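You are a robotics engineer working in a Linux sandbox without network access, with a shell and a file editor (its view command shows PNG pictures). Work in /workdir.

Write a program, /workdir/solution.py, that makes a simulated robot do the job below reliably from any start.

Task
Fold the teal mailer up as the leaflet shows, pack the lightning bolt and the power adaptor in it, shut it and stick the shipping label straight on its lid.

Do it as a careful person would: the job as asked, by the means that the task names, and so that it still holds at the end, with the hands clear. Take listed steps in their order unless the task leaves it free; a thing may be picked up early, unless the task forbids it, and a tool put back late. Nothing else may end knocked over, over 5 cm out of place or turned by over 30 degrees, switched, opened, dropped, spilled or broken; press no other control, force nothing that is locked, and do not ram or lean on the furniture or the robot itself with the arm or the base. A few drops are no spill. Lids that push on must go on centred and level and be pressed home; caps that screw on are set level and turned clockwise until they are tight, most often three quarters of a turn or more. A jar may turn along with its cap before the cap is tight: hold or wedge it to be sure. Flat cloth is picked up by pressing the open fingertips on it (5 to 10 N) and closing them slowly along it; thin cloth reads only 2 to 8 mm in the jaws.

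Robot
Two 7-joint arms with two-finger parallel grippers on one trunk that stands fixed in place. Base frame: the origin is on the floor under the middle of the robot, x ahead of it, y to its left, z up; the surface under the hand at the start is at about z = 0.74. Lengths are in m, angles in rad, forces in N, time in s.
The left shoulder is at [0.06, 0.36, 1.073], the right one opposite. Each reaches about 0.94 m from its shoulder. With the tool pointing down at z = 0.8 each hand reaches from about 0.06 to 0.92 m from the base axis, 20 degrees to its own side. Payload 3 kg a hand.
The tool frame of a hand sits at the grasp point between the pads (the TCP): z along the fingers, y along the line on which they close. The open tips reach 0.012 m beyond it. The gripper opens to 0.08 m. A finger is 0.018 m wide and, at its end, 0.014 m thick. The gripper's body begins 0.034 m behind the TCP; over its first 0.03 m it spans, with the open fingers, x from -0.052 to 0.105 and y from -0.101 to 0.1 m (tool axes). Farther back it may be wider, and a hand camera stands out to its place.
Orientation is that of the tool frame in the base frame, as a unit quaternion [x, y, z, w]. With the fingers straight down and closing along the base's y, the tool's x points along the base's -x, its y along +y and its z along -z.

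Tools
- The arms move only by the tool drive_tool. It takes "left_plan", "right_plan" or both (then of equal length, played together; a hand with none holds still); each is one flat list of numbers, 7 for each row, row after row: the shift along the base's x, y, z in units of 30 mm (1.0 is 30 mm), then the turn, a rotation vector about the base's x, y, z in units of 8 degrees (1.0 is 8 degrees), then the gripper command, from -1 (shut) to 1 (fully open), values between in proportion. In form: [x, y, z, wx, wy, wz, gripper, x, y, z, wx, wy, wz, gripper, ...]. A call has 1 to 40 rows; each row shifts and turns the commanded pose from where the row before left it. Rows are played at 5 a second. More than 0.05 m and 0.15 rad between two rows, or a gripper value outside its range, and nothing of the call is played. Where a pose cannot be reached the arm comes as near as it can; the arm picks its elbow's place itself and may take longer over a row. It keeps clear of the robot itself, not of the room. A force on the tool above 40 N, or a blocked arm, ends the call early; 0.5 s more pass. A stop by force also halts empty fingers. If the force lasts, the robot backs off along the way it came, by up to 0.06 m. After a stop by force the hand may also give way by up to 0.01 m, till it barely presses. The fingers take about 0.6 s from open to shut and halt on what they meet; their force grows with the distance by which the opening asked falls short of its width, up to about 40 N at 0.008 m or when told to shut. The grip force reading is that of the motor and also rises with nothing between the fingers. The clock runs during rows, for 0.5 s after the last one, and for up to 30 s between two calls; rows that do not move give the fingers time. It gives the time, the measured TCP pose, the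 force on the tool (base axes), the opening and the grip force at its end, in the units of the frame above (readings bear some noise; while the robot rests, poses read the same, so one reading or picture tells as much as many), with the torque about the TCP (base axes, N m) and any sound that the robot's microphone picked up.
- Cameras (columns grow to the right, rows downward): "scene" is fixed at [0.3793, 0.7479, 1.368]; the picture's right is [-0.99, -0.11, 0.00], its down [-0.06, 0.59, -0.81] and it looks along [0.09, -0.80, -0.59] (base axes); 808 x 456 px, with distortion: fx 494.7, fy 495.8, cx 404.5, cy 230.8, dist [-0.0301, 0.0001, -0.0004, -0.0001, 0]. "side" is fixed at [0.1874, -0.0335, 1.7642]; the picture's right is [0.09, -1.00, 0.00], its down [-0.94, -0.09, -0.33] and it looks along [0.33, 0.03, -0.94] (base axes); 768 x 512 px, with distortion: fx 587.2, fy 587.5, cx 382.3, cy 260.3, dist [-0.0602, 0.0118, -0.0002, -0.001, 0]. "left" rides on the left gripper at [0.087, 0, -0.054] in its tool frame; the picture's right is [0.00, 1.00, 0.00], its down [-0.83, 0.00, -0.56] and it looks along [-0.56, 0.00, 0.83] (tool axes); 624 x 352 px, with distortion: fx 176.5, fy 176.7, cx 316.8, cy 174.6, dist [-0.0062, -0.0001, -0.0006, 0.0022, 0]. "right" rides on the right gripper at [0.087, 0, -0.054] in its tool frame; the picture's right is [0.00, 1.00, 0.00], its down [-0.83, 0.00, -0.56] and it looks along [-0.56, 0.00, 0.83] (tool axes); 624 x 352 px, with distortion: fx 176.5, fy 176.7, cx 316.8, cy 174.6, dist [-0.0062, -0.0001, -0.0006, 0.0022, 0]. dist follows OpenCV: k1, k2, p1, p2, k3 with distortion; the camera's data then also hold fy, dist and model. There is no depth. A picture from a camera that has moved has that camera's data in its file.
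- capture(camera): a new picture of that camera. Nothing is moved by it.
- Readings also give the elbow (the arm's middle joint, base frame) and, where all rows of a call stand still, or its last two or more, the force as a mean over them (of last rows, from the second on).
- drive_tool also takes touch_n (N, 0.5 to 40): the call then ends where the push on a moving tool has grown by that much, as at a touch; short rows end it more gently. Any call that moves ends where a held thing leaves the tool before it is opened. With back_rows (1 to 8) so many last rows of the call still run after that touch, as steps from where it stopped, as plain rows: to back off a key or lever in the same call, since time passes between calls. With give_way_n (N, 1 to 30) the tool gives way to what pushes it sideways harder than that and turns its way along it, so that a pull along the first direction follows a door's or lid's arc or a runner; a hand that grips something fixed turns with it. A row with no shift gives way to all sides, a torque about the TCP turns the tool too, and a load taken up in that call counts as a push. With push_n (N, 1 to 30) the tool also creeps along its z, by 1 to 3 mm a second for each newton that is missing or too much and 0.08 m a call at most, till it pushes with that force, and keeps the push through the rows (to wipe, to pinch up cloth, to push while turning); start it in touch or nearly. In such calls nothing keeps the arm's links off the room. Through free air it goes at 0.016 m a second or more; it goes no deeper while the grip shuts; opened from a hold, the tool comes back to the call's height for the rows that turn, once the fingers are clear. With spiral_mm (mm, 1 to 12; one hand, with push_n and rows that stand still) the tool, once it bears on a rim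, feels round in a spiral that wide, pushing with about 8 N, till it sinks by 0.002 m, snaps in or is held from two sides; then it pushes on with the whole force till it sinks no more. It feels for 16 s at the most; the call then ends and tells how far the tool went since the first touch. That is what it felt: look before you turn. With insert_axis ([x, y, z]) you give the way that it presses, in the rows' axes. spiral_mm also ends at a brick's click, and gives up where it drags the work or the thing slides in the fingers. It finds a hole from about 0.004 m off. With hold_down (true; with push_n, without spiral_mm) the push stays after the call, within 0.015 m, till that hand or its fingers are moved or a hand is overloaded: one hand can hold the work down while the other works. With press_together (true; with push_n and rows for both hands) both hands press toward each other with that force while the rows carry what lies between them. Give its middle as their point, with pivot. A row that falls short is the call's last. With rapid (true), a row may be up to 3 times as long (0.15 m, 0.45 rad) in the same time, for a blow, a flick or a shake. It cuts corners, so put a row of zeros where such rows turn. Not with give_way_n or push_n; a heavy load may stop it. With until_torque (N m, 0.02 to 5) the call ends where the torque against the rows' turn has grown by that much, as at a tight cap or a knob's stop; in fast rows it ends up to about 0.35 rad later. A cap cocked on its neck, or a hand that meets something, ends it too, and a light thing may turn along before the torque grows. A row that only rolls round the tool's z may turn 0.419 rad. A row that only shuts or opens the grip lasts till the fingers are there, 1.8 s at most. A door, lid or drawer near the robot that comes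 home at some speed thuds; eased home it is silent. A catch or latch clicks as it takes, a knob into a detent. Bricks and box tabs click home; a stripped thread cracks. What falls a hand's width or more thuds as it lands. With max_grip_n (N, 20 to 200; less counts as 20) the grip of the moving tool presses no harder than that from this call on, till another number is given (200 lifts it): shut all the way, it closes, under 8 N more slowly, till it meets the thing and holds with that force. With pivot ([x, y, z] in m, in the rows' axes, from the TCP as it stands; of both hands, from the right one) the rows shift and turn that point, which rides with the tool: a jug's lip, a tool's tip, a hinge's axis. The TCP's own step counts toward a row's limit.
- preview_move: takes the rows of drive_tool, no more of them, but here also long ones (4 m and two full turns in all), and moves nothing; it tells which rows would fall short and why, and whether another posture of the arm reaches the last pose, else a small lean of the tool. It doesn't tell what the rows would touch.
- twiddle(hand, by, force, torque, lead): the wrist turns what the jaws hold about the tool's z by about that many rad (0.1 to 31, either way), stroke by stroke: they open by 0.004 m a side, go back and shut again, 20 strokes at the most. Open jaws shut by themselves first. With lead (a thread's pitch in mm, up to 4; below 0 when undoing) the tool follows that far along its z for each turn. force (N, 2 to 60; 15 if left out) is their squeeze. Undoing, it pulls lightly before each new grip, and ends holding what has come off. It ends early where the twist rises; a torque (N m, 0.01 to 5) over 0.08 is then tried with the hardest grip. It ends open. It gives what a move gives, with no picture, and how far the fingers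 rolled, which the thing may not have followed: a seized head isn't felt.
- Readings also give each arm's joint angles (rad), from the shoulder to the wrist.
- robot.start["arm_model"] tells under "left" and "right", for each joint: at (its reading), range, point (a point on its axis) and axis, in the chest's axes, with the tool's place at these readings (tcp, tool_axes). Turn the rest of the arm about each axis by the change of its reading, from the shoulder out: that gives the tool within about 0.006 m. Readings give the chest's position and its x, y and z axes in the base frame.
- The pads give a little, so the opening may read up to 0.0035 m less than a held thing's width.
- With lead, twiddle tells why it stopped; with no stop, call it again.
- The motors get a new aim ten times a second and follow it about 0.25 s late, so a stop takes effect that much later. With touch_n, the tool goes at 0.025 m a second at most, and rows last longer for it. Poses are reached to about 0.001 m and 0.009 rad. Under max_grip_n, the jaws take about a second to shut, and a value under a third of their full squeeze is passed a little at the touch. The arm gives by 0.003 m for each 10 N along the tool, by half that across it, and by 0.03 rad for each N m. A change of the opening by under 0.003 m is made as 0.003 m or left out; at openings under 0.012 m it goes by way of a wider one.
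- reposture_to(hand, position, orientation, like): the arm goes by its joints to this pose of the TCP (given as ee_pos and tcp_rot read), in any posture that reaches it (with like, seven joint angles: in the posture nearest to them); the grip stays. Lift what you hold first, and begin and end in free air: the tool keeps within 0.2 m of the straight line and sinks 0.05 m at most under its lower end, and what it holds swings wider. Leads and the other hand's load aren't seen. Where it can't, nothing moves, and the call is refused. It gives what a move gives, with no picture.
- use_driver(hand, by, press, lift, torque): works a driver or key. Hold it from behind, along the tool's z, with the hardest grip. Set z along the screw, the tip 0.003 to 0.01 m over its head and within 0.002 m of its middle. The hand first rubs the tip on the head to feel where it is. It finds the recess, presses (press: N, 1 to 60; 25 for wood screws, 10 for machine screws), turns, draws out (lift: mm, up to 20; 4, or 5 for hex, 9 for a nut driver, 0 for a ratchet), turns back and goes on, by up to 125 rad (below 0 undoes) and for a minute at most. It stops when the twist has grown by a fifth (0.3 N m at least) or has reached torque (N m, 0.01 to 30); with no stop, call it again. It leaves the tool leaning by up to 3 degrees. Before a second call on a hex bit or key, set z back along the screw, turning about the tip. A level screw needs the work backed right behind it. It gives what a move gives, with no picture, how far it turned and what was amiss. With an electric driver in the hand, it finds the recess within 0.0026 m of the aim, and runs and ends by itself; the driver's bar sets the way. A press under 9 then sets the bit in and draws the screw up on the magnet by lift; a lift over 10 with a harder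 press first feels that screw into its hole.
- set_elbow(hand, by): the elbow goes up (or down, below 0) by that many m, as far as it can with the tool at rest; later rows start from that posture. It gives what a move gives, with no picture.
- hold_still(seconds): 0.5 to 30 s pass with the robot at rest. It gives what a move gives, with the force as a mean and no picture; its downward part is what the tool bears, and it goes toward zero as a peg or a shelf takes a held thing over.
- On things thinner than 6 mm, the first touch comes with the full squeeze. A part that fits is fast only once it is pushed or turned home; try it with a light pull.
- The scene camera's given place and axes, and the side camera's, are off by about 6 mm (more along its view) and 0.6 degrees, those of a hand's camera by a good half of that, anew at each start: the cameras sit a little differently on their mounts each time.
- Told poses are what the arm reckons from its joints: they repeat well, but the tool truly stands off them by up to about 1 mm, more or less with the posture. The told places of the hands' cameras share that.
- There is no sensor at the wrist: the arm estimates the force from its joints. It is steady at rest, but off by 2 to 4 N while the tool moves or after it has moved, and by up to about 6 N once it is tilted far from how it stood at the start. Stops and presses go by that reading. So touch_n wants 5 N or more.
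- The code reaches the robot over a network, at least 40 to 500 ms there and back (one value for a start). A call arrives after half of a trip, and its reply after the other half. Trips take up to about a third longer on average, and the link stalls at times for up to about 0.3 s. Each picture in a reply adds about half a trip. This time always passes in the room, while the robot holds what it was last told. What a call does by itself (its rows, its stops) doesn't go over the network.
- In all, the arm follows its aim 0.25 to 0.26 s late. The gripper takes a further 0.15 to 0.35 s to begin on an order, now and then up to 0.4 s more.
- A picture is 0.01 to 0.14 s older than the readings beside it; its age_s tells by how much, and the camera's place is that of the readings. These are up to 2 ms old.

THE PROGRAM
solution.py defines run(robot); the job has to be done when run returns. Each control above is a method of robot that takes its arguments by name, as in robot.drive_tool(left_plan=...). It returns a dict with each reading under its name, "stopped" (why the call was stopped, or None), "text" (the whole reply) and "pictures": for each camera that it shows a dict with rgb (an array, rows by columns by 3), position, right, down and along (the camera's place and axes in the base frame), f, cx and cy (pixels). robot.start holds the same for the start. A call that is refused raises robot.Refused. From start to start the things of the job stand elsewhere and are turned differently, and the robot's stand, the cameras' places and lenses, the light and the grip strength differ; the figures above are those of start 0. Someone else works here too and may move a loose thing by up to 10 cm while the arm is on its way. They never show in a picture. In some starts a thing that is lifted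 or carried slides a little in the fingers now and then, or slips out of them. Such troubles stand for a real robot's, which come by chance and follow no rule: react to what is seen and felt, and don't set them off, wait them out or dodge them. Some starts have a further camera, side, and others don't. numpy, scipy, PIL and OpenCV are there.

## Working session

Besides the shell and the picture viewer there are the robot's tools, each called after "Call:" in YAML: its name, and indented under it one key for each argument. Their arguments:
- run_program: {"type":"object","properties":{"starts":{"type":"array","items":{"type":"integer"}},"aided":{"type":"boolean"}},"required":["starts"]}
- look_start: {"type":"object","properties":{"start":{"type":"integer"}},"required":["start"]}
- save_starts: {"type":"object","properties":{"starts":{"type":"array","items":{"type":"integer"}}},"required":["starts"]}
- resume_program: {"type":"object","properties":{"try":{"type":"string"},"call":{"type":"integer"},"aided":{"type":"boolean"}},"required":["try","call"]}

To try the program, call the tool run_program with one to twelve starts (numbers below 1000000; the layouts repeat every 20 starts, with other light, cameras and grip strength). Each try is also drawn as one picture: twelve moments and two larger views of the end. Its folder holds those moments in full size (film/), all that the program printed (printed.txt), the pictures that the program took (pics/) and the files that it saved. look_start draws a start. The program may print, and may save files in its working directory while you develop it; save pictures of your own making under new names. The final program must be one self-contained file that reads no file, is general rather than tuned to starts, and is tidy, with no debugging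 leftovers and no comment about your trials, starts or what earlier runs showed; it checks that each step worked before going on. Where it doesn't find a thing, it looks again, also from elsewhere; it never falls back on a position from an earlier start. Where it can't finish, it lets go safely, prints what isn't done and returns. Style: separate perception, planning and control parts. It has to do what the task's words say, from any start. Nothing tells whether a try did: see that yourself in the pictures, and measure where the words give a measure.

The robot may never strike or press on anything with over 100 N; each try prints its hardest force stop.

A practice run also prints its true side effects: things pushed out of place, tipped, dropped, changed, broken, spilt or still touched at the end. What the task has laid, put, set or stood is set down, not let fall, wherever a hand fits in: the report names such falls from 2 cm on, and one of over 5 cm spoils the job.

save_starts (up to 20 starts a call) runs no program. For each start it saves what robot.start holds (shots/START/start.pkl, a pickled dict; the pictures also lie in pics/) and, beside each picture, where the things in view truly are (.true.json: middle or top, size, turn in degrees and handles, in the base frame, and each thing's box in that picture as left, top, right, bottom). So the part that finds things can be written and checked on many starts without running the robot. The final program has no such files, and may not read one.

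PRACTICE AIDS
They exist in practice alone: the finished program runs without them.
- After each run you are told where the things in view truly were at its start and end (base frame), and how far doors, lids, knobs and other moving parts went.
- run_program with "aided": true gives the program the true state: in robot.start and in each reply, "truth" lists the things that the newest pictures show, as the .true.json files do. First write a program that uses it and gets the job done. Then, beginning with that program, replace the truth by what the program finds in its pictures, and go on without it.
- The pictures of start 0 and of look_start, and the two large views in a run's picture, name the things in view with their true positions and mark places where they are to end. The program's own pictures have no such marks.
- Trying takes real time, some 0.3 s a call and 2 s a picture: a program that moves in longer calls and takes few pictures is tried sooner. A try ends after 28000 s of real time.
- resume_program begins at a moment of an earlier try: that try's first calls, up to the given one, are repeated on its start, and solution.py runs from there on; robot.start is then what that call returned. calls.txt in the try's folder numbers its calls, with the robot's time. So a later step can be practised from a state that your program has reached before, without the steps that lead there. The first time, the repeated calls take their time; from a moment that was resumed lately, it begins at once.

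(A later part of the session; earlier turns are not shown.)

```bash
cd /workdir; sed -n 296,492p src/job.py
```

```text
    def overfold_walls(self):
        """Bends the back and front walls far inward and dwells there, so that they spring back to about upright."""
        arms, frame, other = self.arms, self.box, self.box.mirrored(-1)
        pusher, holder = "right", "left"
        clear = HALF_DEPTH + 229 * cos(min(self.crease("back"), 80)) + 65

        def push(way):
            arms.go(pusher, *[wall_push(frame, way, angle) for angle in range(90, 141, 5)],
                    2.0, wall_push(frame, way, 145), wall_push(frame, way, 148.5), step=12)
            arms.wait(3)
            dbg(self, 'over', 'left', 'right')
            arms.go(pusher, *[wall_push(frame, way, angle) for angle in range(140, 89, -10)])

        arms.go_both({holder: [flap_hold(other, 150)], pusher: [rear(frame, 190, clear, 260, 0)]})
        self.confirm()
        arms.go(holder, flap_hold(other, 8), 2.0, flap_hold(other, CARD + 1))
        arms.hold_down(holder)
        arms.go(pusher, rear(frame, 50, clear, 150, 0), rear(frame, 40, clear - 15, 80, 5), rear(frame, 30, 170, 55, 18),
                12.0, rear(frame, 30, 110, 50, 28), rear(frame, 30, 80, 50, 30))
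        push(1)
        arms.go(pusher, rear(frame, 30, 115, 55, 25), rear(frame, 30, 165, 110, 0), rear(frame, 60, 160, 270, 0),
                frame.pose((120, 0, 270), 0), frame.pose((60, -110, 230), -90), frame.pose((30, -110, 120), -90),
                frame.pose((30, -110, 46), -90))
        push(-1)
        arms.go(pusher, frame.pose((30, -110, 46), -90), frame.pose((30, -120, 140), -90), frame.pose((150, -80, 260), -45))
        arms.let_up(holder)

    # ---- the sides

    def take_front_wall(self, frame):
        arms, holder, there = self.arms, HAND[-frame.side], wall_hold(frame, 36)
        arms.go(holder, shifted(backed(there, 90), frame.axes @ (-60, 0, 60)), shifted(backed(there, 90), frame.axes @ (0, -10, 0)))
        self.confirm()
        arms.go(holder, 20.0, backed(there, 35), there)
        arms.pinch(holder, "the front wall")
        dbg(self, 'holding', holder)

    def drag(self, site, side):
        """Draws the box to a site by its front wall, which the hand opposite `side` holds."""
        frame, goal = self.box.mirrored(side), site.mirrored(side)
        self.arms.go_both({HAND[side]: [watch(side, site.origin, 230)], HAND[-side]: [wall_hold(frame, 0)]})
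        self.arms.go(HAND[-side], wall_hold(goal, 0), step=12, turn=3)
        self.mailer.update(state_of(site))
        return goal

    def leave_front_wall(self, frame):
        arms, holder = self.arms, HAND[-frame.side]
        arms.let_go(holder, 30, -4 * UP)
        there = arms.told[holder]
        arms.go(holder, backed(there, 45), shifted(there, frame.axes @ (-60, -20, 90)), shifted(there, frame.axes @ (-150, 10, 170)))

    def fold_ears(self, frame, fixed):
        """Turns one side's ears in. The walls are `fixed` once the other side is rolled."""
        arms, hand = self.arms, HAND[frame.side]
        out = frame.axes @ (1, 0, 0)

        def front(angle):
            return ear_push(frame, -1, angle, 0, (0, 0), 88 if fixed else HELD)

        def back(angle):
            return back_ear_push(frame, angle, fixed)

        arms.go(hand, shifted(front(-18), 90 * UP + 40 * out), shifted(front(-18), 50 * UP), front(-18),
                15.0, *map(front, range(-10, 147, 12)))
        arms.wait(3)
        dbg(self, 'dwell', hand)
        start = shifted(back(0), frame.axes @ (3, 14, 0))
        arms.go(hand, *map(front, range(130, 69, -20)), frame.pose((175, -60, 110), 0, width=80),
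                shifted(start, 50 * out + 50 * UP), shifted(start, 25 * out), start, 15.0, *map(back, range(0, 151, 10)))
        arms.wait(3)
        dbg(self, 'dwell', hand)
        arms.go(hand, *map(back, range(135, 74, -15)), shifted(back(75), 40 * UP + 10 * out))
        if fixed:
            arms.go(hand, frame.pose((220, -20, 130), -90))
            return
        arms.go(hand, back_ear_pinch(frame, 68, 40, 45), back_ear_pinch(frame, 68, 40))
        arms.pinch(hand, "the back ear")
        arms.go(hand, *[back_ear_pinch(frame, wall, 0) for wall in range(72, 97, 3)])
        arms.grip(hand, 30)
        arms.go(hand, back_ear_pinch(frame, 86, 30), back_ear_pinch(frame, 86, 30, 50),
                shifted(back_ear_pinch(frame, 80, 0, 70), 120 * out))

    def check_ears(self, frame):
        hand = HAND[frame.side]
        self.arms.go(hand, ramp(frame, 270, 140, 0, 35))
        view, = self.eyes.views(hand)
        dbg(self, f'ears {[view.shows("teal", unfolded_ear(frame, way)).mean().round(1) for way in (-1, 1)]}', hand)
        if any(view.shows("teal", unfolded_ear(frame, way)).mean() > 0.7 for way in (-1, 1)):
            raise Trouble("an ear has not stayed in")

    def roll_side(self, frame, fixed):
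        """Tips the box to get under a side flap, rolls that over the ears and presses its tabs home."""
        arms, worker, holder = self.arms, HAND[frame.side], HAND[-frame.side]
        tipping = [wall_hold(frame, 0, roll, 95 if fixed else 141) for roll in np.linspace(0, 20 if fixed else 17, 7)]
        arms.go(worker, ramp(frame, 270, 140, 0, 35))
        arms.go(holder, *tipping)
        arms.go(worker, ramp(frame, 240, 60, 0, 35), ramp(frame, 190, 48, 0, 35), step=20)
        arms.go(holder, *tipping[::-1])
        raising = (175, 70, 0, 33), (160, 91, -30, 30), (139, 103, -70, 25), (119, 106, -90, 25), (97, 99, -90, 30)
        arms.go(worker, *[ramp(frame, *key) for key in raising], step=10)
        dbg(self, 'raised', worker)
        rolling = ((161, 62, 30, 60), (161, 62, 30, 60), (142, 48, 35, 60), (133, 38, 35, 60), (112, 48, 26, 48),
                   (94, 50, 16, 46), (94, 32, 12, 40), (94, 27, 8, 26), (95, 27, 4, 17))
        ready = astride(frame, 97, 24.5, 0, 15)
        arms.go(worker, *[astride(frame, *key) for key in rolling], ready, ready, step=5, loose=True)
        dbg(self, 'rolled', worker)
        arms.clicks = 0
        for width in (8.4, 8.0, 8.8, 8.6, 8.2, 8.8) * 4:
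            arms.press(worker, 22, 18, width)
            dbg(self, f'press {width}', worker)
            arms.press(worker, 22, 8, 15)
            dbg(self, 'open', worker)
            if arms.clicks:
                break
            arms.let_up(worker, 11)
            arms.go(worker, ready, step=2, loose=True)
        arms.press(worker, 27, 8, 22)
        arms.let_up(worker, 20)
        if arms.clicks:
            self.locked.add(frame.side)
        arms.go(worker, astride(frame, 105, 110, 0, 30), astride(frame, 200, 180, 0, 30))

    def make_side(self, side, site, then):
        worker, fixed = HAND[side], -side in self.locked
        path = [self.watching(worker), watch(side, site.origin, 230), *side_extremes(site.mirrored(side), fixed)]
        self.arms.ready({worker: path}, self.attempt // 2, 85)
        self.take_front_wall(self.box.mirrored(side))
        frame = self.drag(site, side)
        if self.crease(worker + " outer") < 20:
            self.fold_ears(frame, fixed)
            self.check_ears(frame)
        self.roll_side(frame, fixed)
        self.leave_front_wall(self.drag(then, side))

    # ---- packing

    def holds(self, item):
        return abs(self.arms.measured("left").width - item.width) < 6

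    def pick(self, item, goal):
        """Picks an item up with the left hand, in a posture that also suits the goal."""
        arms, hand = self.arms, "left"
        place = handy(item, self.places[item.name])
        arms.ready({hand: [watch(-1, self.sites.home.origin), over_item(item, place, 160, 70), item_grasp(item, place, 30, 70),
                           over_item(item, goal, 130, 0), item_grasp(item, goal, 6, 0)]}, self.attempt // 2)
        arms.go(hand, over_item(item, place, 160, 70))
        for height in (110, 40, 40, 40):
            arms.go(hand, over_item(item, place, height, 70))
            fit = best_fit(SHAPES[item.name], [state_of(place)], ON_TABLE, self.eyes.views(hand))
            dbg(self, f'hover {height}', est=(item.name, fit))
            if fit["support"] < GLIMPSED:
                raise Trouble(f"the {item.name} is not where it was")
            shift = np.linalg.norm(place_of(fit).origin - place.origin)
            self.places[item.name] = place = handy(item, place_of(fit))
            if height == 40 and shift < 6:
                break
        arms.go(hand, over_item(item, place, 40, 70), 15.0, item_grasp(item, place, 30, 70), item_grasp(item, place, item.grip_z, 70))
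        arms.grip(hand, 0)
        dbg(self, 'gripped', hand)
        if not self.holds(item):
            raise Trouble(f"the {item.name} is not between the jaws")

    @contextmanager
    def carrying(self, item, goal):
        """Picks an item up, and sets it back down if what follows goes wrong."""
        self.pick(item, goal)
        place = self.places[item.name]
        try:
            self.arms.go("left", 20.0, item_grasp(item, place, 30, 0), 45.0, over_item(item, place, 130, 0))
            yield
        except self.troubles:
            if self.holds(item) and self.arms.told["left"].width == 0:
                self.arms.move({"left": [raised(self.arms.told["left"], TABLE + 140)]})
                self.put_down(item, place)
            raise

    def release(self, item, place, height):
        """Lowers the held item until the fingertips are at a height or it stands, and lets go."""
        arms, hand = self.arms, "left"
        arms.go(hand, item_grasp(item, place, height + 16, 0), step=12)
        arms.move({hand: [item_grasp(item, place, height, 0)]}, step=4, touch_n=7)
        dbg(self, 'low', hand)
        arms.grip(hand, item.width + 7)
        arms.go(hand, item_grasp(item, place, 30, item.width + 7), over_item(item, place, 80, item.width + 7), step=20)

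    def put_down(self, item, place):
        self.arms.go("left", over_item(item, place, 130, 0), item_grasp(item, place, 30, 0))
        self.release(item, place, item.grip_z + 0.5)
        self.places[item.name] = place

    def slid(self, item, place):
        """How far the held item has slid from `place`, where it would be had it stayed put in the jaws."""
        fit = best_fit(SHAPES[item.name], [state_of(place)], {"x": 8.0, "y": 8.0, "z": 4.0, "yaw": 3.0}, self.eyes.views("left"))
        dbg(self, f'held {place_of(fit).origin - place.origin}', 'left', est=(item.name, fit))
        if not self.holds(item):
            raise Trouble(f"the {item.name} has slipped out")
```

```bash
cd /workdir; cat src/plan.py
```

```text
# ======================================================================================
# Planning: the poses of each step, in the frame of the thing that is worked on.
# A frame's side names the hand on its +x side.
# ======================================================================================

CARRY = 260.0     # how high the sheet's floor hangs while its back crease is begun
SLOPE = -16.0     # how that floor slopes
HANGING = 34.0    # the front crease's angle under the sheet's weight
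HELD = 85.0       # the front wall's angle in the hand that holds the box by it
STANDING = 89.0   # the back wall's angle once the sides hold it
NAIL = np.array([-HALF_FINGER, 0, TIP])   # the edge of the shut fingertips, away from the camera

# Rectangles (x0, x1, y0, y1) that the card and the hands need, lower than the goods are tall or than the feeder is.
SHEET = [(-227, 227, -58, 58), (-141, 141, -120, 120), (-135, 135, 120, 222), (-78, 78, 222, 285)]
FRONT_LOW = [(-95, 95, -200, -110)]
FRONT_TALL = [(-75, 130, -170, -90), (5, 50, -245, -90), (-65, 105, -205, -90)]
FLAPS = [(-230, 230, -85, 60), (-150, 150, -160, 200)]
LEFT_LOW = [(-345, 230, -125, 135)]
RIGHT_LOW = [(-200, 345, -125, 135)]
RIGHT_TALL = [(-400, 400, -40, 20), (-330, 330, -125, 120), (-275, 275, -200, 220)]
BOX_TALL = [(-140, 140, -120, 120)]
INSIDE = [(-75, 75, -48, 48)]

Sites = namedtuple("Sites", "laying left right home")


def watch(side, over, out=185.0, height=330.0, lean=22.0):
    """Beside a point on the table, with the camera looking down and across."""
    return Place((*over[:2], TABLE), -90, side).pose((out, 0, height), 0, (lean, 0), 0, tip=(0, 0, 0))


def lookout(side, number=0):
    """High over the table, with the camera looking down and ahead."""
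    x, y = ((390, 230), (520, 400), (580, 160))[number]
    return Pose(np.array([x, -side * y, TABLE + 350]), attitude(180), 0.0)


def stopover(side):
    """In free air and far from the arm's limits."""
    return Pose(np.array([560.0, -side * 330.0, TABLE + 350]), attitude(MIDDLE_HEADING[HAND[side]]), 0.0)


def aside(side, of):
    return Pose(np.array([420.0, of[1] - side * 480.0, TABLE + 340]), attitude(-side * 90), 0.0)


# ---- room to work

def grid(place, rectangles, pitch=15.0):
    """Points that cover rectangles of a frame."""
    def span(low, high):
        return np.linspace(low, high, 2 + int((high - low) / pitch))

    return place.point([(x, y, 0) for x0, x1, y0, y1 in rectangles for x in span(x0, x1) for y in span(y0, y1)])


def outskirts(item, margin):
    x, y = np.array(item.size) / 2 + margin
    return -x, x, -y, y


def footprint(item, place, margin=0.0):
    return grid(place, [outskirts(item, margin)], 10.0)


def gap(points, zones):
    """The least distance from points to zones, each a frame and its rectangles."""
    return min(np.hypot(x - np.clip(x, x0, x1), y - np.clip(y, y0, y1)).min()
               for place, rectangles in zones for x, y in [place.local(points)[:, :2].T] for x0, x1, y0, y1 in rectangles)


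def choose_sites(edge, label):
    """Where to work on the mailer: square to the robot, on the table, and just clear of the feeder."""
    def clear(x, rectangles):
        places = [Place((x, 10 + y, TABLE), -90) for y in sorted(range(-250, 290, 10), key=abs)]
        return max(places, key=lambda place: min(gap(feeder, [(place, rectangles)]), 12))

    feeder, x = grid(label, FEEDER), max(475, edge + 75)
    return Sites(clear(min(x, edge + 215), FLAPS), clear(x, FLAPS), clear(x, RIGHT_TALL), clear(x, BOX_TALL))


def room_for_front(sheet, label, edge):
    """The nearest place for the flat sheet at which a hand has room to get at its front edge."""
    def rearmost(place):
        return grid(place, SHEET, 60)[:, 0].max()

    feeder = grid(label, FEEDER)
    for shift in sorted(((x, y, 0) for x in range(-60, 41, 10) for y in range(-200, 201, 10)), key=np.linalg.norm):
        place = Place(sheet.origin + shift, sheet.yaw)
        on_table = place.origin[0] >= min(sheet.origin[0], edge + 200) and rearmost(place) <= max(edge + 465, rearmost(sheet))
        if on_table and gap(feeder, [(place, FRONT_TALL + SHEET * any(shift))]) > 8:
            return place
    return sheet


def busy_zones(sites, sheet):
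    """Where the goods must not lie."""
    return [(sheet, FRONT_LOW + SHEET), (sites.laying, FLAPS), (sites.left, LEFT_LOW), (sites.right, RIGHT_LOW)]


def waiting_places(item, zones, box):
    """Places for an item outside the zones, each with the points that have to be bare table; the roomiest and nearest first."""
    spots = sorted(((x, y, TABLE) for x in range(340, 800, 20) for y in range(100, 600, 20)),
                   key=lambda spot: np.linalg.norm(spot - box.point((-300, 170, 0))))
    places = [Place(spot, yaw) for spot in spots if gap(np.array([spot]), zones) > 25 for yaw in (0, -45, -90, 45)]
    for margin in (30, 20, 11):
        yield from ((place, footprint(item, place, margin)) for place in places if gap(footprint(item, place), zones) > margin - 5)


# ---- the front and back walls

def sheet_hold(frame, z, pull=0.0):
    """One open finger on the sheet's floor."""
    lean = toward(100, 24)
    return frame.pose((0, 24 - pull, z), 100, lean, 40, corner(100, lean, -UP))


def edge_push(frame, y, z):
    """The shut fingertips against the front wall's free edge."""
    return frame.pose((28, y, z), -90, tip=NAIL)


def behind_front(frame, edge, angle):
    """The shut fingertips behind the front wall, whose free edge lay at y = `edge` and which now stands at `angle`.

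    At low angles they rise faster than that edge does, or it would jam against them."""
    back = np.interp(angle, (50, 100), (0, 15))
    below = np.interp(angle, (20, 55, 90), (16, 7, 10))
    slope = max(angle, 90 - back)
    y = edge + WALL * (1 - cos(angle)) + below * cos(slope) - MID * sin(angle)
    return frame.pose((28, y, MID + WALL * sin(angle) - below * sin(slope)), -90, (0, -back), tip=NAIL)


def wall_pinch(frame, grasp, angle, width, radius=48.0):
    """The jaws astride the front wall, which stands at `angle`. A grasp is a place along the wall and a heading."""
    point = (grasp[0], -HALF_DEPTH - radius * cos(angle), MID + radius * sin(angle))
    return frame.pose(point, grasp[1], (0, angle - 90), width, tip=(0, 0, 0))


def carry_path(start, grasp, angle, end):
    """Lifts the sheet by its front wall and swings it round to hang in the frame `end`."""
    first, last = wall_pinch(start, grasp, angle, 0), wall_pinch(end, grasp, HANGING, 0)
    turn = wrap(end.yaw - start.yaw)
    path = [first, shifted(first, 60 * UP)]
    for t in np.linspace(0, 1, 2 + int(abs(turn) / 10)):
        frame = Place(start.origin, start.yaw + turn * t, start.side)
        rot = wall_pinch(frame, grasp, angle + (HANGING - SLOPE - angle) * t, 0).rot
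        path.append(Pose(np.array([*(first.pos + (last.pos - first.pos) * t)[:2], TABLE + 340 - 20 * t]), rot, 0.0))
    return path + [last]


def wing_pinch(frame, angle, width, out=0.0):
    """The jaws on a lid wing from the side, with the back crease at `angle`."""
    point = on_panel({"back": angle}, "lid", 116 + out, 193)
    return frame.pose(point, 270 + angle, (90, 0), width, tip=(0, 0, 0))


def flap_hold(frame, z):
    """Both open fingers on a side flap."""
    return frame.pose((203, 0, z), 0, width=80)


def rear(frame, x, y, z, lean):
    return frame.pose((x, y, z), 90, (0, lean))


def wall_push(frame, way, angle, radius=48.0):
    """The shut fingertips on the outside of the back (way 1) or front (way -1) wall, which stands at `angle`."""
    lean = np.interp(angle, (90, 130), (30, 15)) if way > 0 else 0.0
    off = MID + HALF_FINGER * abs(sin(angle + lean))
    y = HALF_DEPTH + radius * cos(angle) + off * sin(angle)
    return frame.pose((30, way * y, MID + radius * sin(angle) - off * cos(angle)), way * 90, (0, way * lean))


# ---- the ears and the side walls

def wall_hold(frame, width, roll=0.0, edge=141.0):
    """The jaws astride the front wall near its -x end, with the box tipped by `roll` about the line x = -edge."""
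    edge = np.array([-edge, 0, 0])
    point = np.array([-64, -HALF_DEPTH - 52 * cos(HELD), MID + 52 * sin(HELD)])
    tipped = spin([0, -roll, 0])
    rot = tipped @ spin([90 - HELD, 0, 0]) @ attitude(180, (-26, 0))
    return frame.pose(edge + tipped @ (point - edge), *heading_and_lean(rot), width, tip=(0, 0, 0))


def ear_push(frame, way, angle, heading, lean, wall, reach=40.0, z=38.0):
    """One open finger on the outside of the back (way 1) or front (way -1) ear, which stands at `angle`."""
    outward = np.array([sin(angle), way * cos(angle), 0])
    along = np.array([cos(angle), -way * sin(angle), 0])
    hinge = np.array([EAR_X, way * (HALF_DEPTH + z * cos(wall)), z])
    facing = np.clip(-4 * outward @ attitude(heading, lean), -1, 1)
    tip = np.array([facing[0] * HALF_FINGER, way * (80 + FINGER) / 2 + facing[1] * FINGER / 2, TIP])
    return frame.pose(hinge + reach * along + MID * outward, heading, lean, 80, tip)


def back_ear_push(frame, angle, fixed):
    """The hand rolls and leans to get past the lid's wing. The ear pulls its wall in and then out, unless that is `fixed`."""
    keys = np.array([(0, -18, 37, -14, 84, 43), (15, -25, 36, -20, 90, 43), (30, -55, 26, -28, 93, 43),
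                     (50, -75, 20, -30, 94, 43), (70, -90, 12, -29, 92, 43), (90, -100, 8, -26, 84, 42),
                     (115, -102, 2, -19, 74, 33), (150, -102, 0, -10, 64, 35)])
    heading, lean_x, lean_y, wall, reach = (np.interp(angle, keys[:, 0], column) for column in keys.T[1:])
    if not fixed:
        return ear_push(frame, 1, angle, heading, (lean_x, lean_y), wall, reach, z=36.0)
    lean_y = min(lean_y, -25) if angle > 50 else lean_y
    return ear_push(frame, 1, angle, heading, (lean_x, lean_y), 88, min(reach, 40), np.interp(angle, (50, 90), (36, 41)))


def back_ear_pinch(frame, wall, width, lift=0.0):
    point = on_panel({"back": wall, "right back ear": 90}, "right back ear", EAR_X + 40, HALF_DEPTH + 44)
    return frame.pose(point + lift * UP, -90, (0, 70 - wall), width, tip=(0, 0, 0))


def unfolded_ear(frame, way):
    """Points on the back (way 1) or front (way -1) ear, if that has sprung back out."""
    return frame.point([(EAR_X + reach, way * HALF_DEPTH, z) for reach in (28, 34, 40) for z in (25, 35, 45)])


def ramp(frame, x, z, heading, lean):
    """The shut fingers as a ramp under the side flap."""
    return frame.pose((x, -8, z), heading, (lean, 0), 0, corner(heading, (lean, 0), (-1, 0, 0)))


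def astride(frame, x, z, lean, width):
    """The jaws astride the side wall, placed by the end of the outer finger's pad."""
    return frame.pose((x, np.interp(lean, (8, 26), (4, -8)), z), -90, (lean, 0), width, (0, -width / 2, TIP))


def side_extremes(frame, fixed):
    """The poses of a side's making that ask the most of the arm."""
    return [*(ear_push(frame, -1, angle, 0, (0, 0), HELD) for angle in (-18, 146)),
            *(back_ear_push(frame, angle, fixed) for angle in (0, 30, 70, 150)),
            ramp(frame, 190, 48, 0, 35), ramp(frame, 97, 99, -90, 30),
            astride(frame, 133, 38, 35, 60), astride(frame, 97, 24.5, 0, 15)]


# ---- the goods

def item_grasp(item, place, z, width):
    return place.pose((0, 0, z), item.heading, toward(item.heading, 6), width)


def over_item(item, place, z, width):
    """Higher up, the hand keeps farther ahead of things near its shoulder, or the elbow would fold shut."""
    return shifted(item_grasp(item, place, z, width), (max(0, 400 - place.origin[0]) * max(0, z - 30) / 90, 0, 0))


def handy(item, place):
    """An item looks the same turned half round; this is the way that suits the left wrist."""
    return place if abs(wrap(place.yaw + item.heading - 130)) <= 90 else Place(place.origin, place.yaw + 180)


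# ---- the lid

def lid_angles(lid, **more):
    """The crease angles of a box whose lid stands at `lid` to the floor."""
    return {"back": STANDING, "lid": lid - STANDING, **{name.replace("_", " "): angle for name, angle in more.items()}}


def rim_press(frame, above, out=0.0):
    """One open finger on the front wall's top edge, toward its -x end."""
    return frame.pose((-50 - out, -HALF_DEPTH - 1, TOP_Z + above), 180, width=80, tip=(0, (80 + FINGER) / 2, TIP))


def tuck_pinch(frame, tuck, width, out=0.0, lid=92.0):
    """The jaws on the tuck flap from the side."""
    point = on_panel(lid_angles(lid, tuck=tuck), "tuck", 66 + out, LID_END + 45)
    rot = spin([lid - 90 + tuck, 0, 0]) @ attitude(180, (np.interp(tuck, (70, 110), (80, 87)), 0))
    return frame.pose(point, *heading_and_lean(rot), width, tip=(0, 0, 0))


def wing_grasp(frame, wing, heading, width, back_off=0.0, lid=90.0):
    """The tip of the outer finger's pad on the outside of a lid wing."""
    point = on_panel(lid_angles(lid, right_wing=wing), "right wing", WING_X + 33, 187, -MID - back_off)
    return frame.pose(point, heading, toward(heading, 45), width, (-HALF_FINGER, -max(width, CARD) / 2, TIP))


def wing_cage(frame, x, front, gap=0.0):
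    """From the side: one finger `gap` behind the lid, the other with its tip at `x`, and `front` before the lid."""
    width = front + MID + gap
    return frame.pose(on_panel(lid_angles(93), "lid", x, 194, front), 180, (80, 0), width, (0, -width / 2, TIP))


def corner_grasp(frame, stage, off=0.0):
    """From above, the jaws across the crease between lid and tuck flap. The stages fold both until the flap is in."""
    keys = np.array([(92, 67, 12, 45), (105, 69, 24, 44), (118, 72, 42, 42), (128, 80, 56, 40), (132, 90, 63, 40),
                     (135, 100, 68, 40), (140, 113, 72, 40), (148, 114, 72, 39), (157, 114, 72, 37)])
    lid, tuck, on_lid, on_tuck = (np.interp(stage, range(len(keys)), column) for column in keys.T)
    angles = lid_angles(lid, tuck=tuck)
    back = on_panel(angles, "lid", 0, LID_END - on_lid, -MID - off)
    front = on_panel(angles, "tuck", 0, LID_END + on_tuck, -MID - off)
    chord = front - back
    return frame.pose((back + front) / 2, 0, (0, np.degrees(np.arctan2(chord[2], -chord[1]))), np.linalg.norm(chord))


def lid_push(frame, lid, lean, width):
    """The hind finger on the lid, with the other one ahead of it in the air."""
    point = on_panel(lid_angles(lid), "lid", 0, LID_END - 72, -MID)
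    return frame.pose(point, 0, (0, lean), width, (0, -width / 2, TIP))


# ---- the label

LabelWays = namedtuple("LabelWays", "looking lifting peeling over laying leaving")


def label_ways(feeder, spot, heading):
    """The right hand's paths, all from the label's -y end, with the fingertips at (y, z).

    The lower finger lifts the free end before the jaws shut, which would otherwise crumple it."""
    def path(frame, width, *points):
        return [frame.pose((0, y, z), heading, (0, -50), width) for y, z in points]

    return LabelWays(path(feeder, 26, (50, 200), (15, 120), (-18, 45)),
                     path(feeder, 26, (-38, 26), (-45, 10), (-28, -3.5), (-28, 4), (-24.5, 12)),
                     path(feeder, 0, (-20, 28), (-8, 53), (0, 78), (15, 120)),
                     path(spot, 0, (-8, 110), (-8, 62)),
                     path(spot, 0, (-8, 54), (-12, 48), (-19, 36), (-24, 24), (-26, 17)),
                     path(spot, 10, (-24, 21), (-44, 21), (-64, 25), (-70, 60)))


def label_dab(frame, x, y, z):
    """The shut fingertips on the label, with the wrist leaning out of the other hand's way."""
    return frame.pose((x, y, z), 90, (0, 24), 0, NAIL * (-1, 1, 1))


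# ---- the arms' postures

ELBOW_OUT = np.array([-1.3, 1.35, 1.9, 2.4, -1.0, 1.3, -0.5])    # leaves room between the arms
ELBOW_UP = np.array([0.5, 0.2, 0.2, 2.3, 0.0, 0.8, -0.8])
ELBOW_WIDE = np.array([-0.9, 1.0, 2.0, 2.8, -1.7, 1.5, 0.5])     # lets the tool lean toward the trunk, close to it


class Reach:
    """One arm's kinematics, to choose a posture from which it can follow a path."""

    def __init__(self, start, hand):
        model = start["arm_model"][hand]
        chest = np.array(start["chest position"]) * 1000
        self.hand = hand
        self.at = np.array(model["at"])
        self.low, self.high = np.array(model["range"]).T
        self.points = np.array(model["point"]) * 1000 + chest
        self.axes = np.array(model["axis"]) / np.linalg.norm(model["axis"], axis=1, keepdims=True)
        self.tcp = np.array(model["tcp"]) * 1000 + chest
        self.tool = np.array(model["tool_axes"]).T

    def forward(self, joints):
        """The tool's place and axes, each joint's place, and the Jacobian."""
        rot, shift, points, axes = np.eye(3), np.zeros(3), [], []
        for point, axis, angle in zip(self.points, self.axes, np.degrees(joints - self.at)):
            points.append(rot @ point + shift)
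            axes.append(rot @ axis)
            turn = spin(axis * angle)
            rot, shift = rot @ turn, rot @ (point - turn @ point) + shift
        pos = rot @ self.tcp + shift
        return pos, rot @ self.tool, np.array(points), np.hstack([np.cross(axes, (pos - points) / 300), axes]).T

    def solve(self, pose, joints):
        """The joints nearest to the given ones that reach a pose, and their ease: below 0 if they miss it."""
        for _ in range(25):
            pos, rot, _, jacobian = self.forward(joints)
            error = np.r_[(pose.pos - pos) / 300, Rotation.from_matrix(pose.rot @ rot.T).as_rotvec()]
            if np.abs(error).max() < 2e-3:
                room = np.clip(np.minimum(joints - self.low, self.high - joints) / 0.4, 0, 1)
                return joints, np.linalg.svd(jacobian * room, compute_uv=False)[-1]
            change = jacobian.T @ np.linalg.solve(jacobian @ jacobian.T + 1e-3 * np.eye(6), error)
            joints = np.clip(joints + change / max(1, np.abs(change).max() / 0.3), self.low, self.high)
        return joints, -np.abs(error).max()

    def unfolded(self, pose, joints):
        """A pose and its joints, moved out from the shoulder if the elbow is nearly folded shut there."""
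        outward = (pose.pos - self.points[0]) * (1, 1, 0)
        for _ in range(8):
            if joints[3] > 2.7:
                pose = shifted(pose, outward * 15 / np.linalg.norm(outward))
                joints = self.solve(pose, joints)[0]
        return pose, joints

    def swivel(self, joints):
        """How far the elbow stands out from straight up, round the line from shoulder to wrist."""
        points = self.forward(joints)[2]
        line = (points[4] - points[0]) / np.linalg.norm(points[4] - points[0])
        up, elbow = UP - line * line[2], points[3] - points[0]
        return np.degrees(np.arctan2(SIDE[self.hand] * elbow @ np.cross(line, up), elbow @ up))

    def follow(self, path, joints):
        """The joints at a path's end, and the least ease on the way. An elbow turned in or down counts against it."""
        least = np.inf
        for pose in stepped(self.hand, path, 50.0, 12.0):
            joints, ease = self.solve(pose, joints)
            least = min(least, ease - 0.01 * max(0, abs(self.swivel(joints) - 45) - 65))
            if least < -0.05:
                break
        return joints, least

    def postures(self, path, present, swivel=75.0):
        """Ratings and joints at a path's first pose, the best for following that path first."""
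        scattered = np.random.default_rng(0).uniform(self.low, self.high, (60, 7)) * (0.8, 0.8, 0.8, 0, 0.8, 0.6, 0.8)
        rated = []
        for seed in (present, ELBOW_OUT, ELBOW_UP, ELBOW_WIDE, *(scattered + (0, 0, 0, 2.3, 0, 0, 0))):
            joints, ease = self.solve(path[0], seed)
            if ease > 0.05 and all(np.abs(joints - other).max() > 0.25 for _, other in rated):
                rating = min(self.follow(path, joints)[1], 0.2) - 0.001 * abs(self.swivel(joints) - swivel)
                rated.append((rating + 0.03 * (seed is present), joints))
        return sorted(rated, key=lambda pair: -pair[0])
```

```bash
cd /workdir; cat src/ctl.py src/main.py src/dev.py
```

```text
# ======================================================================================
# Control: the arms
# ======================================================================================

class Trouble(Exception):
    """A step did not go as planned."""


class Arms:
    """Plays lists of poses, and keeps the pose that each hand was last told."""

    def __init__(self, robot):
        self.robot = robot
        self.reply = robot.start
        self.reach = {hand: Reach(robot.start, hand) for hand in SIDE}
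        self.told = {hand: self.measured(hand) for hand in SIDE}
        self.clicks = 0

    def measured(self, hand):
        return Pose(np.array(self.reply[hand + "_ee_pos"]) * 1000,
                    Rotation.from_quat(self.reply[hand + "_tcp_rot"]).as_matrix(),
                    min(self.reply[hand + "_grip_width"] * 1000, 80.0))

    def force(self, hand):
        return np.array(self.reply[hand + "_contact_force"])

    def joints(self, hand):
        return np.array(self.reply[hand + "_joint angles"])

    def settle(self, hand):
        """Takes the measured pose for the told one, after a call that chose its own way."""
        self.told[hand] = opened(self.measured(hand), self.told[hand].width)

    def astray(self, hand):
        there, told = self.measured(hand), self.told[hand]
        return np.linalg.norm(there.pos - told.pos) > 14 or Rotation.from_matrix(there.rot @ told.rot.T).magnitude() > 0.1

    @staticmethod
    def rows(poses):
        rows = []
        for a, b in zip(poses, poses[1:]):
            turn = np.degrees(Rotation.from_matrix(b.rot @ a.rot.T).as_rotvec())
            rows += [*(b.pos - a.pos) / 30, *turn / 8, np.clip(b.width / 40 - 1, -1, 1)]
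        return [float(value) for value in rows]

    def move(self, paths, step=45.0, turn=7.5, loose=False, **options):
        """Plays a path for one hand or for both, and returns why it did not get to the end, or None.

        With `loose`, the jaws only guide the work, so the path goes on when they lose touch with it."""
        tracks = {hand: stepped(hand, [self.told[hand], *path], step, turn) for hand, path in paths.items()}
        count = max(len(track) for track in tracks.values())
        for track in tracks.values():
            track += [track[-1]] * (count - len(track))
        done = 0
        while done < count - 1:
            parts = {hand: [self.told[hand]] + track[done + 1:done + 41] for hand, track in tracks.items()}
            self.reply = self.robot.drive_tool(**{hand + "_plan": self.rows(part) for hand, part in parts.items()}, **options)
            text, stopped = self.reply["text"], self.reply["stopped"]
            self.clicks += sum(line.count("click") for line in text.splitlines() if "heard" in line)
            self.told.update({hand: part[-1] for hand, part in parts.items()})
            if not stopped and "push_n" not in options and any(map(self.astray, parts)):
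                stopped = "a hand fell short of its pose"
            for hand in SIDE:
                if hand in parts and (stopped or "push_n" in options) or re.search(hand + r" hand(\): the force| out of reach)", text):
                    self.settle(hand)
            row = re.search(r"row (\d+).*left the tool", stopped or "")
            if stopped and not (loose and row):
                return stopped
            done += max(1, int(row.group(1)) - 1) if stopped else 40
        return None

    def go_both(self, paths, **options):
        """Plays paths that have to run through."""
        stopped = self.move(paths, **options)
        if stopped:
            raise Trouble(stopped.split(";")[0])

    def go(self, hand, *path, **options):
        self.go_both({hand: path}, **options)

    def wait(self, seconds):
        self.reply = self.robot.hold_still(seconds=seconds)

    def fly(self, hand, pose, joints):
        """Goes to a pose by the joints, and tells whether there was a way."""
        try:
            self.reply = self.robot.reposture_to(hand=hand, position=(pose.pos / 1000).tolist(), like=joints.tolist(),
                                                 orientation=Rotation.from_matrix(pose.rot).as_quat().tolist())
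        except self.robot.Refused:
            return False
        self.settle(hand)
        return True

    def bring(self, goals, slack=0.4):
        """Takes hands to poses high in the air, each into the posture nearest to the joints given with it."""
        paths, flights = {}, {}
        for hand, (pose, like) in goals.items():
            reach, here = self.reach[hand], self.told[hand]
            wanted = reach.solve(pose, like)[0]
            path = [raised(here, TABLE + 260), pose]
            joints, ease = reach.follow([here, *path], self.joints(hand))
            if ease < 0.05 or np.abs(joints - wanted).max() > slack:
                path, flights[hand] = [opened(raised(here, TABLE + 320), pose.width)], reach.unfolded(pose, wanted)
            paths[hand] = path
        self.move(paths)
        for hand, flight in flights.items():
            if not self.fly(hand, *flight):
                self.move({hand: [stopover(SIDE[hand])]})
                if not self.fly(hand, *flight) and self.fly(hand, stopover(SIDE[hand]), ELBOW_UP):
                    self.fly(hand, *flight)
        short = {hand: [pose] for hand, (pose, _) in goals.items() if np.linalg.norm(self.told[hand].pos - pose.pos) > 10}
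        if short:
            self.go_both(short)

    def ready(self, paths, choice=0, swivel=75.0):
        """Brings hands to the starts of their paths, in postures from which they can follow them."""
        goals = {}
        for hand, path in paths.items():
            rated = self.reach[hand].postures(path, self.joints(hand), swivel)
            if not rated:
                raise Trouble(f"the {hand} arm cannot get there")
            good = [joints for rating, joints in rated if rating > 0] or [rated[0][1]]
            goals[hand] = path[0], good[choice % len(good)]
        self.bring(goals, 0.15)

    def swing_elbow(self, hand, like):
        """Moves the elbow toward a posture while the tool stays where it is."""
        reach, joints = self.reach[hand], self.joints(hand)
        wanted = reach.solve(self.told[hand], np.r_[like[:6], joints[6]])[0]
        rise = reach.forward(wanted)[2][3, 2] - reach.forward(joints)[2][3, 2]
        if abs(rise) > 25:
            self.reply = self.robot.set_elbow(hand=hand, by=float(rise) / 1000)

    def grip(self, hand, width):
        """Sets the opening, and returns what it then reads."""
        self.move({hand: [opened(self.told[hand], width)] * 2})
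        return self.measured(hand).width

    def pinch(self, hand, what):
        if not 1.5 < self.grip(hand, 0) < 5:
            raise Trouble(what + " is not between the jaws")

    def let_go(self, hand, width, stroke):
        """Opens the jaws from a standing wall. Card may cling to a pad, so a short stroke strips it off."""
        self.grip(hand, 12)
        self.move({hand: [shifted(self.told[hand], stroke), self.told[hand]]}, step=3.0, loose=True)
        self.grip(hand, width)

    def touch(self, hand, by):
        """Feels along `by`, and tells whether the tool met something."""
        return bool(self.move({hand: [shifted(self.told[hand], by)]}, step=1.0, touch_n=5))

    def press(self, hand, force, rows=6, width=None):
        """Pushes along the tool with a steady force, while the jaws go to `width`."""
        pose = self.told[hand] if width is None else opened(self.told[hand], width)
        self.move({hand: [pose] * rows}, push_n=force, loose=True)

    def hold_down(self, hand, force=18.0):
        """From just above the work, presses it onto the table until the hand is moved again."""
        for _ in range(3):
            stopped = self.move({hand: [self.told[hand]] * 8}, push_n=force, hold_down=True, insert_axis=[0, 0, -1])
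            if not stopped and self.force(hand)[2] > force / 2:
                return
        raise Trouble(f"the {hand} hand finds nothing to press on")

    def let_up(self, hand, by=25.0):
        self.move({hand: [shifted(self.told[hand], by * UP)] * 2}, step=6.0, loose=True)
        self.settle(hand)

    def withdraw(self):
        """Lets go with both hands, and draws them back the way they point."""
        for hand in SIDE:
            self.settle(hand)
        for hand in SIDE:
            if self.told[hand].pos[2] < TABLE + 250:
                self.move({hand: [opened(backed(self.told[hand], 2), min(80, self.measured(hand).width + 12))] * 4}, loose=True)
                self.move({hand: [backed(self.told[hand], 30), 40.0, backed(self.told[hand], 100)]}, step=10, loose=True)



def run(robot):
    job = Job(robot)
    steps = job.steps()
    while steps and job.perform(steps[0]):
        steps.pop(0)
    if steps:
        job.guarded("standing clear", job.overview)
        print("Not done: " + "; ".join(step.name for step in steps) + ".")
    else:
        print("The mailer is folded, packed, shut and labelled.")


np.set_printoptions(precision=1, suppress=True, linewidth=250)
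import pickle, time, traceback
NAMES={'front wall':'front','back wall':'back','lid':'lid','tuck flap':'tuck'}
for _s in('left','right'): NAMES.update({f'{_s} front ear':f'{_s} front ear',f'{_s} back ear':f'{_s} back ear',f'{_s} outer wall':f'{_s} outer',f'{_s} wall top':f'{_s} top',f'{_s} inner wall':f'{_s} inner',f'{_s} lid wing':f'{_s} wing'})
TRUTH={}; LOG=[]; FITS=[]
def take(r):
    for t in r.get('truth',[]): TRUTH[t['name'].replace('teal mailer ','')]=t
def true_angles(): return {v:TRUTH[k]['now'] for k,v in NAMES.items() if k in TRUTH}
def short(A): return ' '.join(f"{''.join(w[0] for w in n.split())}={v:.0f}" for n,v in sorted(A.items()) if abs(v)>1.5 and n in PANELS and not(n.endswith(('top','inner','outer','ear')) and abs(v-90)<4))
def dbg(job,name,*hands,est=None):
    name=str(name); a=job.arms; B=job.box if 'yaw' in job.mailer else Place([0,0,0],0); out=f"{a.reply['clock']:.0f} #{len(LOG)} {name}:"
    for h in hands:
        p=a.measured(h); out+=f" {h[0]}{B.local(p.pos)} w{p.width:.1f} F{a.force(h)@B.axes} J{a.joints(h)}"
    m=TRUTH.get('teal mailer')
    if m and hands and not est: out+=f" box{B.local(np.array(m['centre'])*1000).round()} {m['yaw']:.0f}/{m['tilt']}"
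    out+=''.join(' <'+l[:40]+'>' for l in a.reply['text'].split('\n') if 'heard' in l)
    if est:
        n,s=est; t=TRUTH.get(n); FITS.append((len(LOG),name,n,dict(s),dict(TRUTH))); out+=f" sup {s['support']:.2f}"
        if 'yaw' in s:
            out+=f" at({s['x']:.0f},{s['y']:.0f},{s['yaw']:.0f})"
            if t:
                d=wrap(s['yaw']-t['yaw']); d=d if n==MAILER else (d+90)%180-90
                out+=f" err({s['x']-t['centre'][0]*1000:.1f},{s['y']-t['centre'][1]*1000:.1f},{d:.1f})"
            if n==MAILER: out+=' EST '+short(s)+' TRUE'
    if hands and not est or est and est[0]==MAILER: out+=' '+short(true_angles())
    open('dbg.txt','a').write(out+'\n')
    if name.startswith('===='): STATES.append((len(LOG)-1,name,{k:v for k,v in vars(job).items() if k not in('arms','eyes','troubles')},job.eyes.mounts)); STATES[-1]=pickle.dumps(plain(STATES[-1]))
STATES=[]
def plain(x):
    if isinstance(x,Place): return ('Place',list(map(float,x.origin)),x.yaw)
    if isinstance(x,Item): return x.name
    if isinstance(x,dict): return {k:plain(v) for k,v in x.items()}
    if isinstance(x,(list,tuple,set,np.ndarray)): return [plain(v) for v in x]
    return round(float(x),3) if isinstance(x,(float,np.floating)) else x
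class Spy:
    def __init__(s,robot): s.robot=robot; LOG.append(('start',{},{x:v for x,v in robot.start.items() if x not in('pictures','truth')})); take(robot.start)
    def __getattr__(s,n):
        f=getattr(s.robot,n)
        if not callable(f) or n in('Refused',): return f
        def g(**k):
            t=time.time(); r=f(**k); take(r); LOG.append((n,k,{'real':time.time()-t,**{x:v for x,v in r.items() if x not in('pictures','truth')}})); return r
        return g
def restore(job,S):
    _,_,V,M=S; P=lambda p:Place(p[1],p[2])
    job.mailer=V['mailer']; job.places={k:P(p) for k,p in V['places'].items()}; job.packed={i for i in ITEMS if i.name in V['packed']}; job.locked=set(V['locked'])
    job.labelled=V['labelled']; job.edge=V['edge']; job.sites=Sites(*map(P,V['sites']))
    for h in SIDE: job.eyes.mounts[h][:]=M[h]
def run(robot):
    job=Job(Spy(robot))
    try:
        steps=job.steps()
        if RESUME: restore(job,RESUME); steps=steps[[s.name for s in steps].index(RESUME[1][5:-2]):]
        for step in steps[:COUNT]:
            if not job.perform(step): print('NOT DONE',step.name); dbg(job,'NOT DONE '+step.name); break
        dbg(job,'end','left','right')
    except Exception: print("CRASH"); dbg(job,"CRASH "+traceback.format_exc()[-400:])
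    finally:
        pickle.dump(LOG,open('log.pkl','wb')); pickle.dump((FITS,STATES,job.eyes.mounts),open('fits.pkl','wb'))
```

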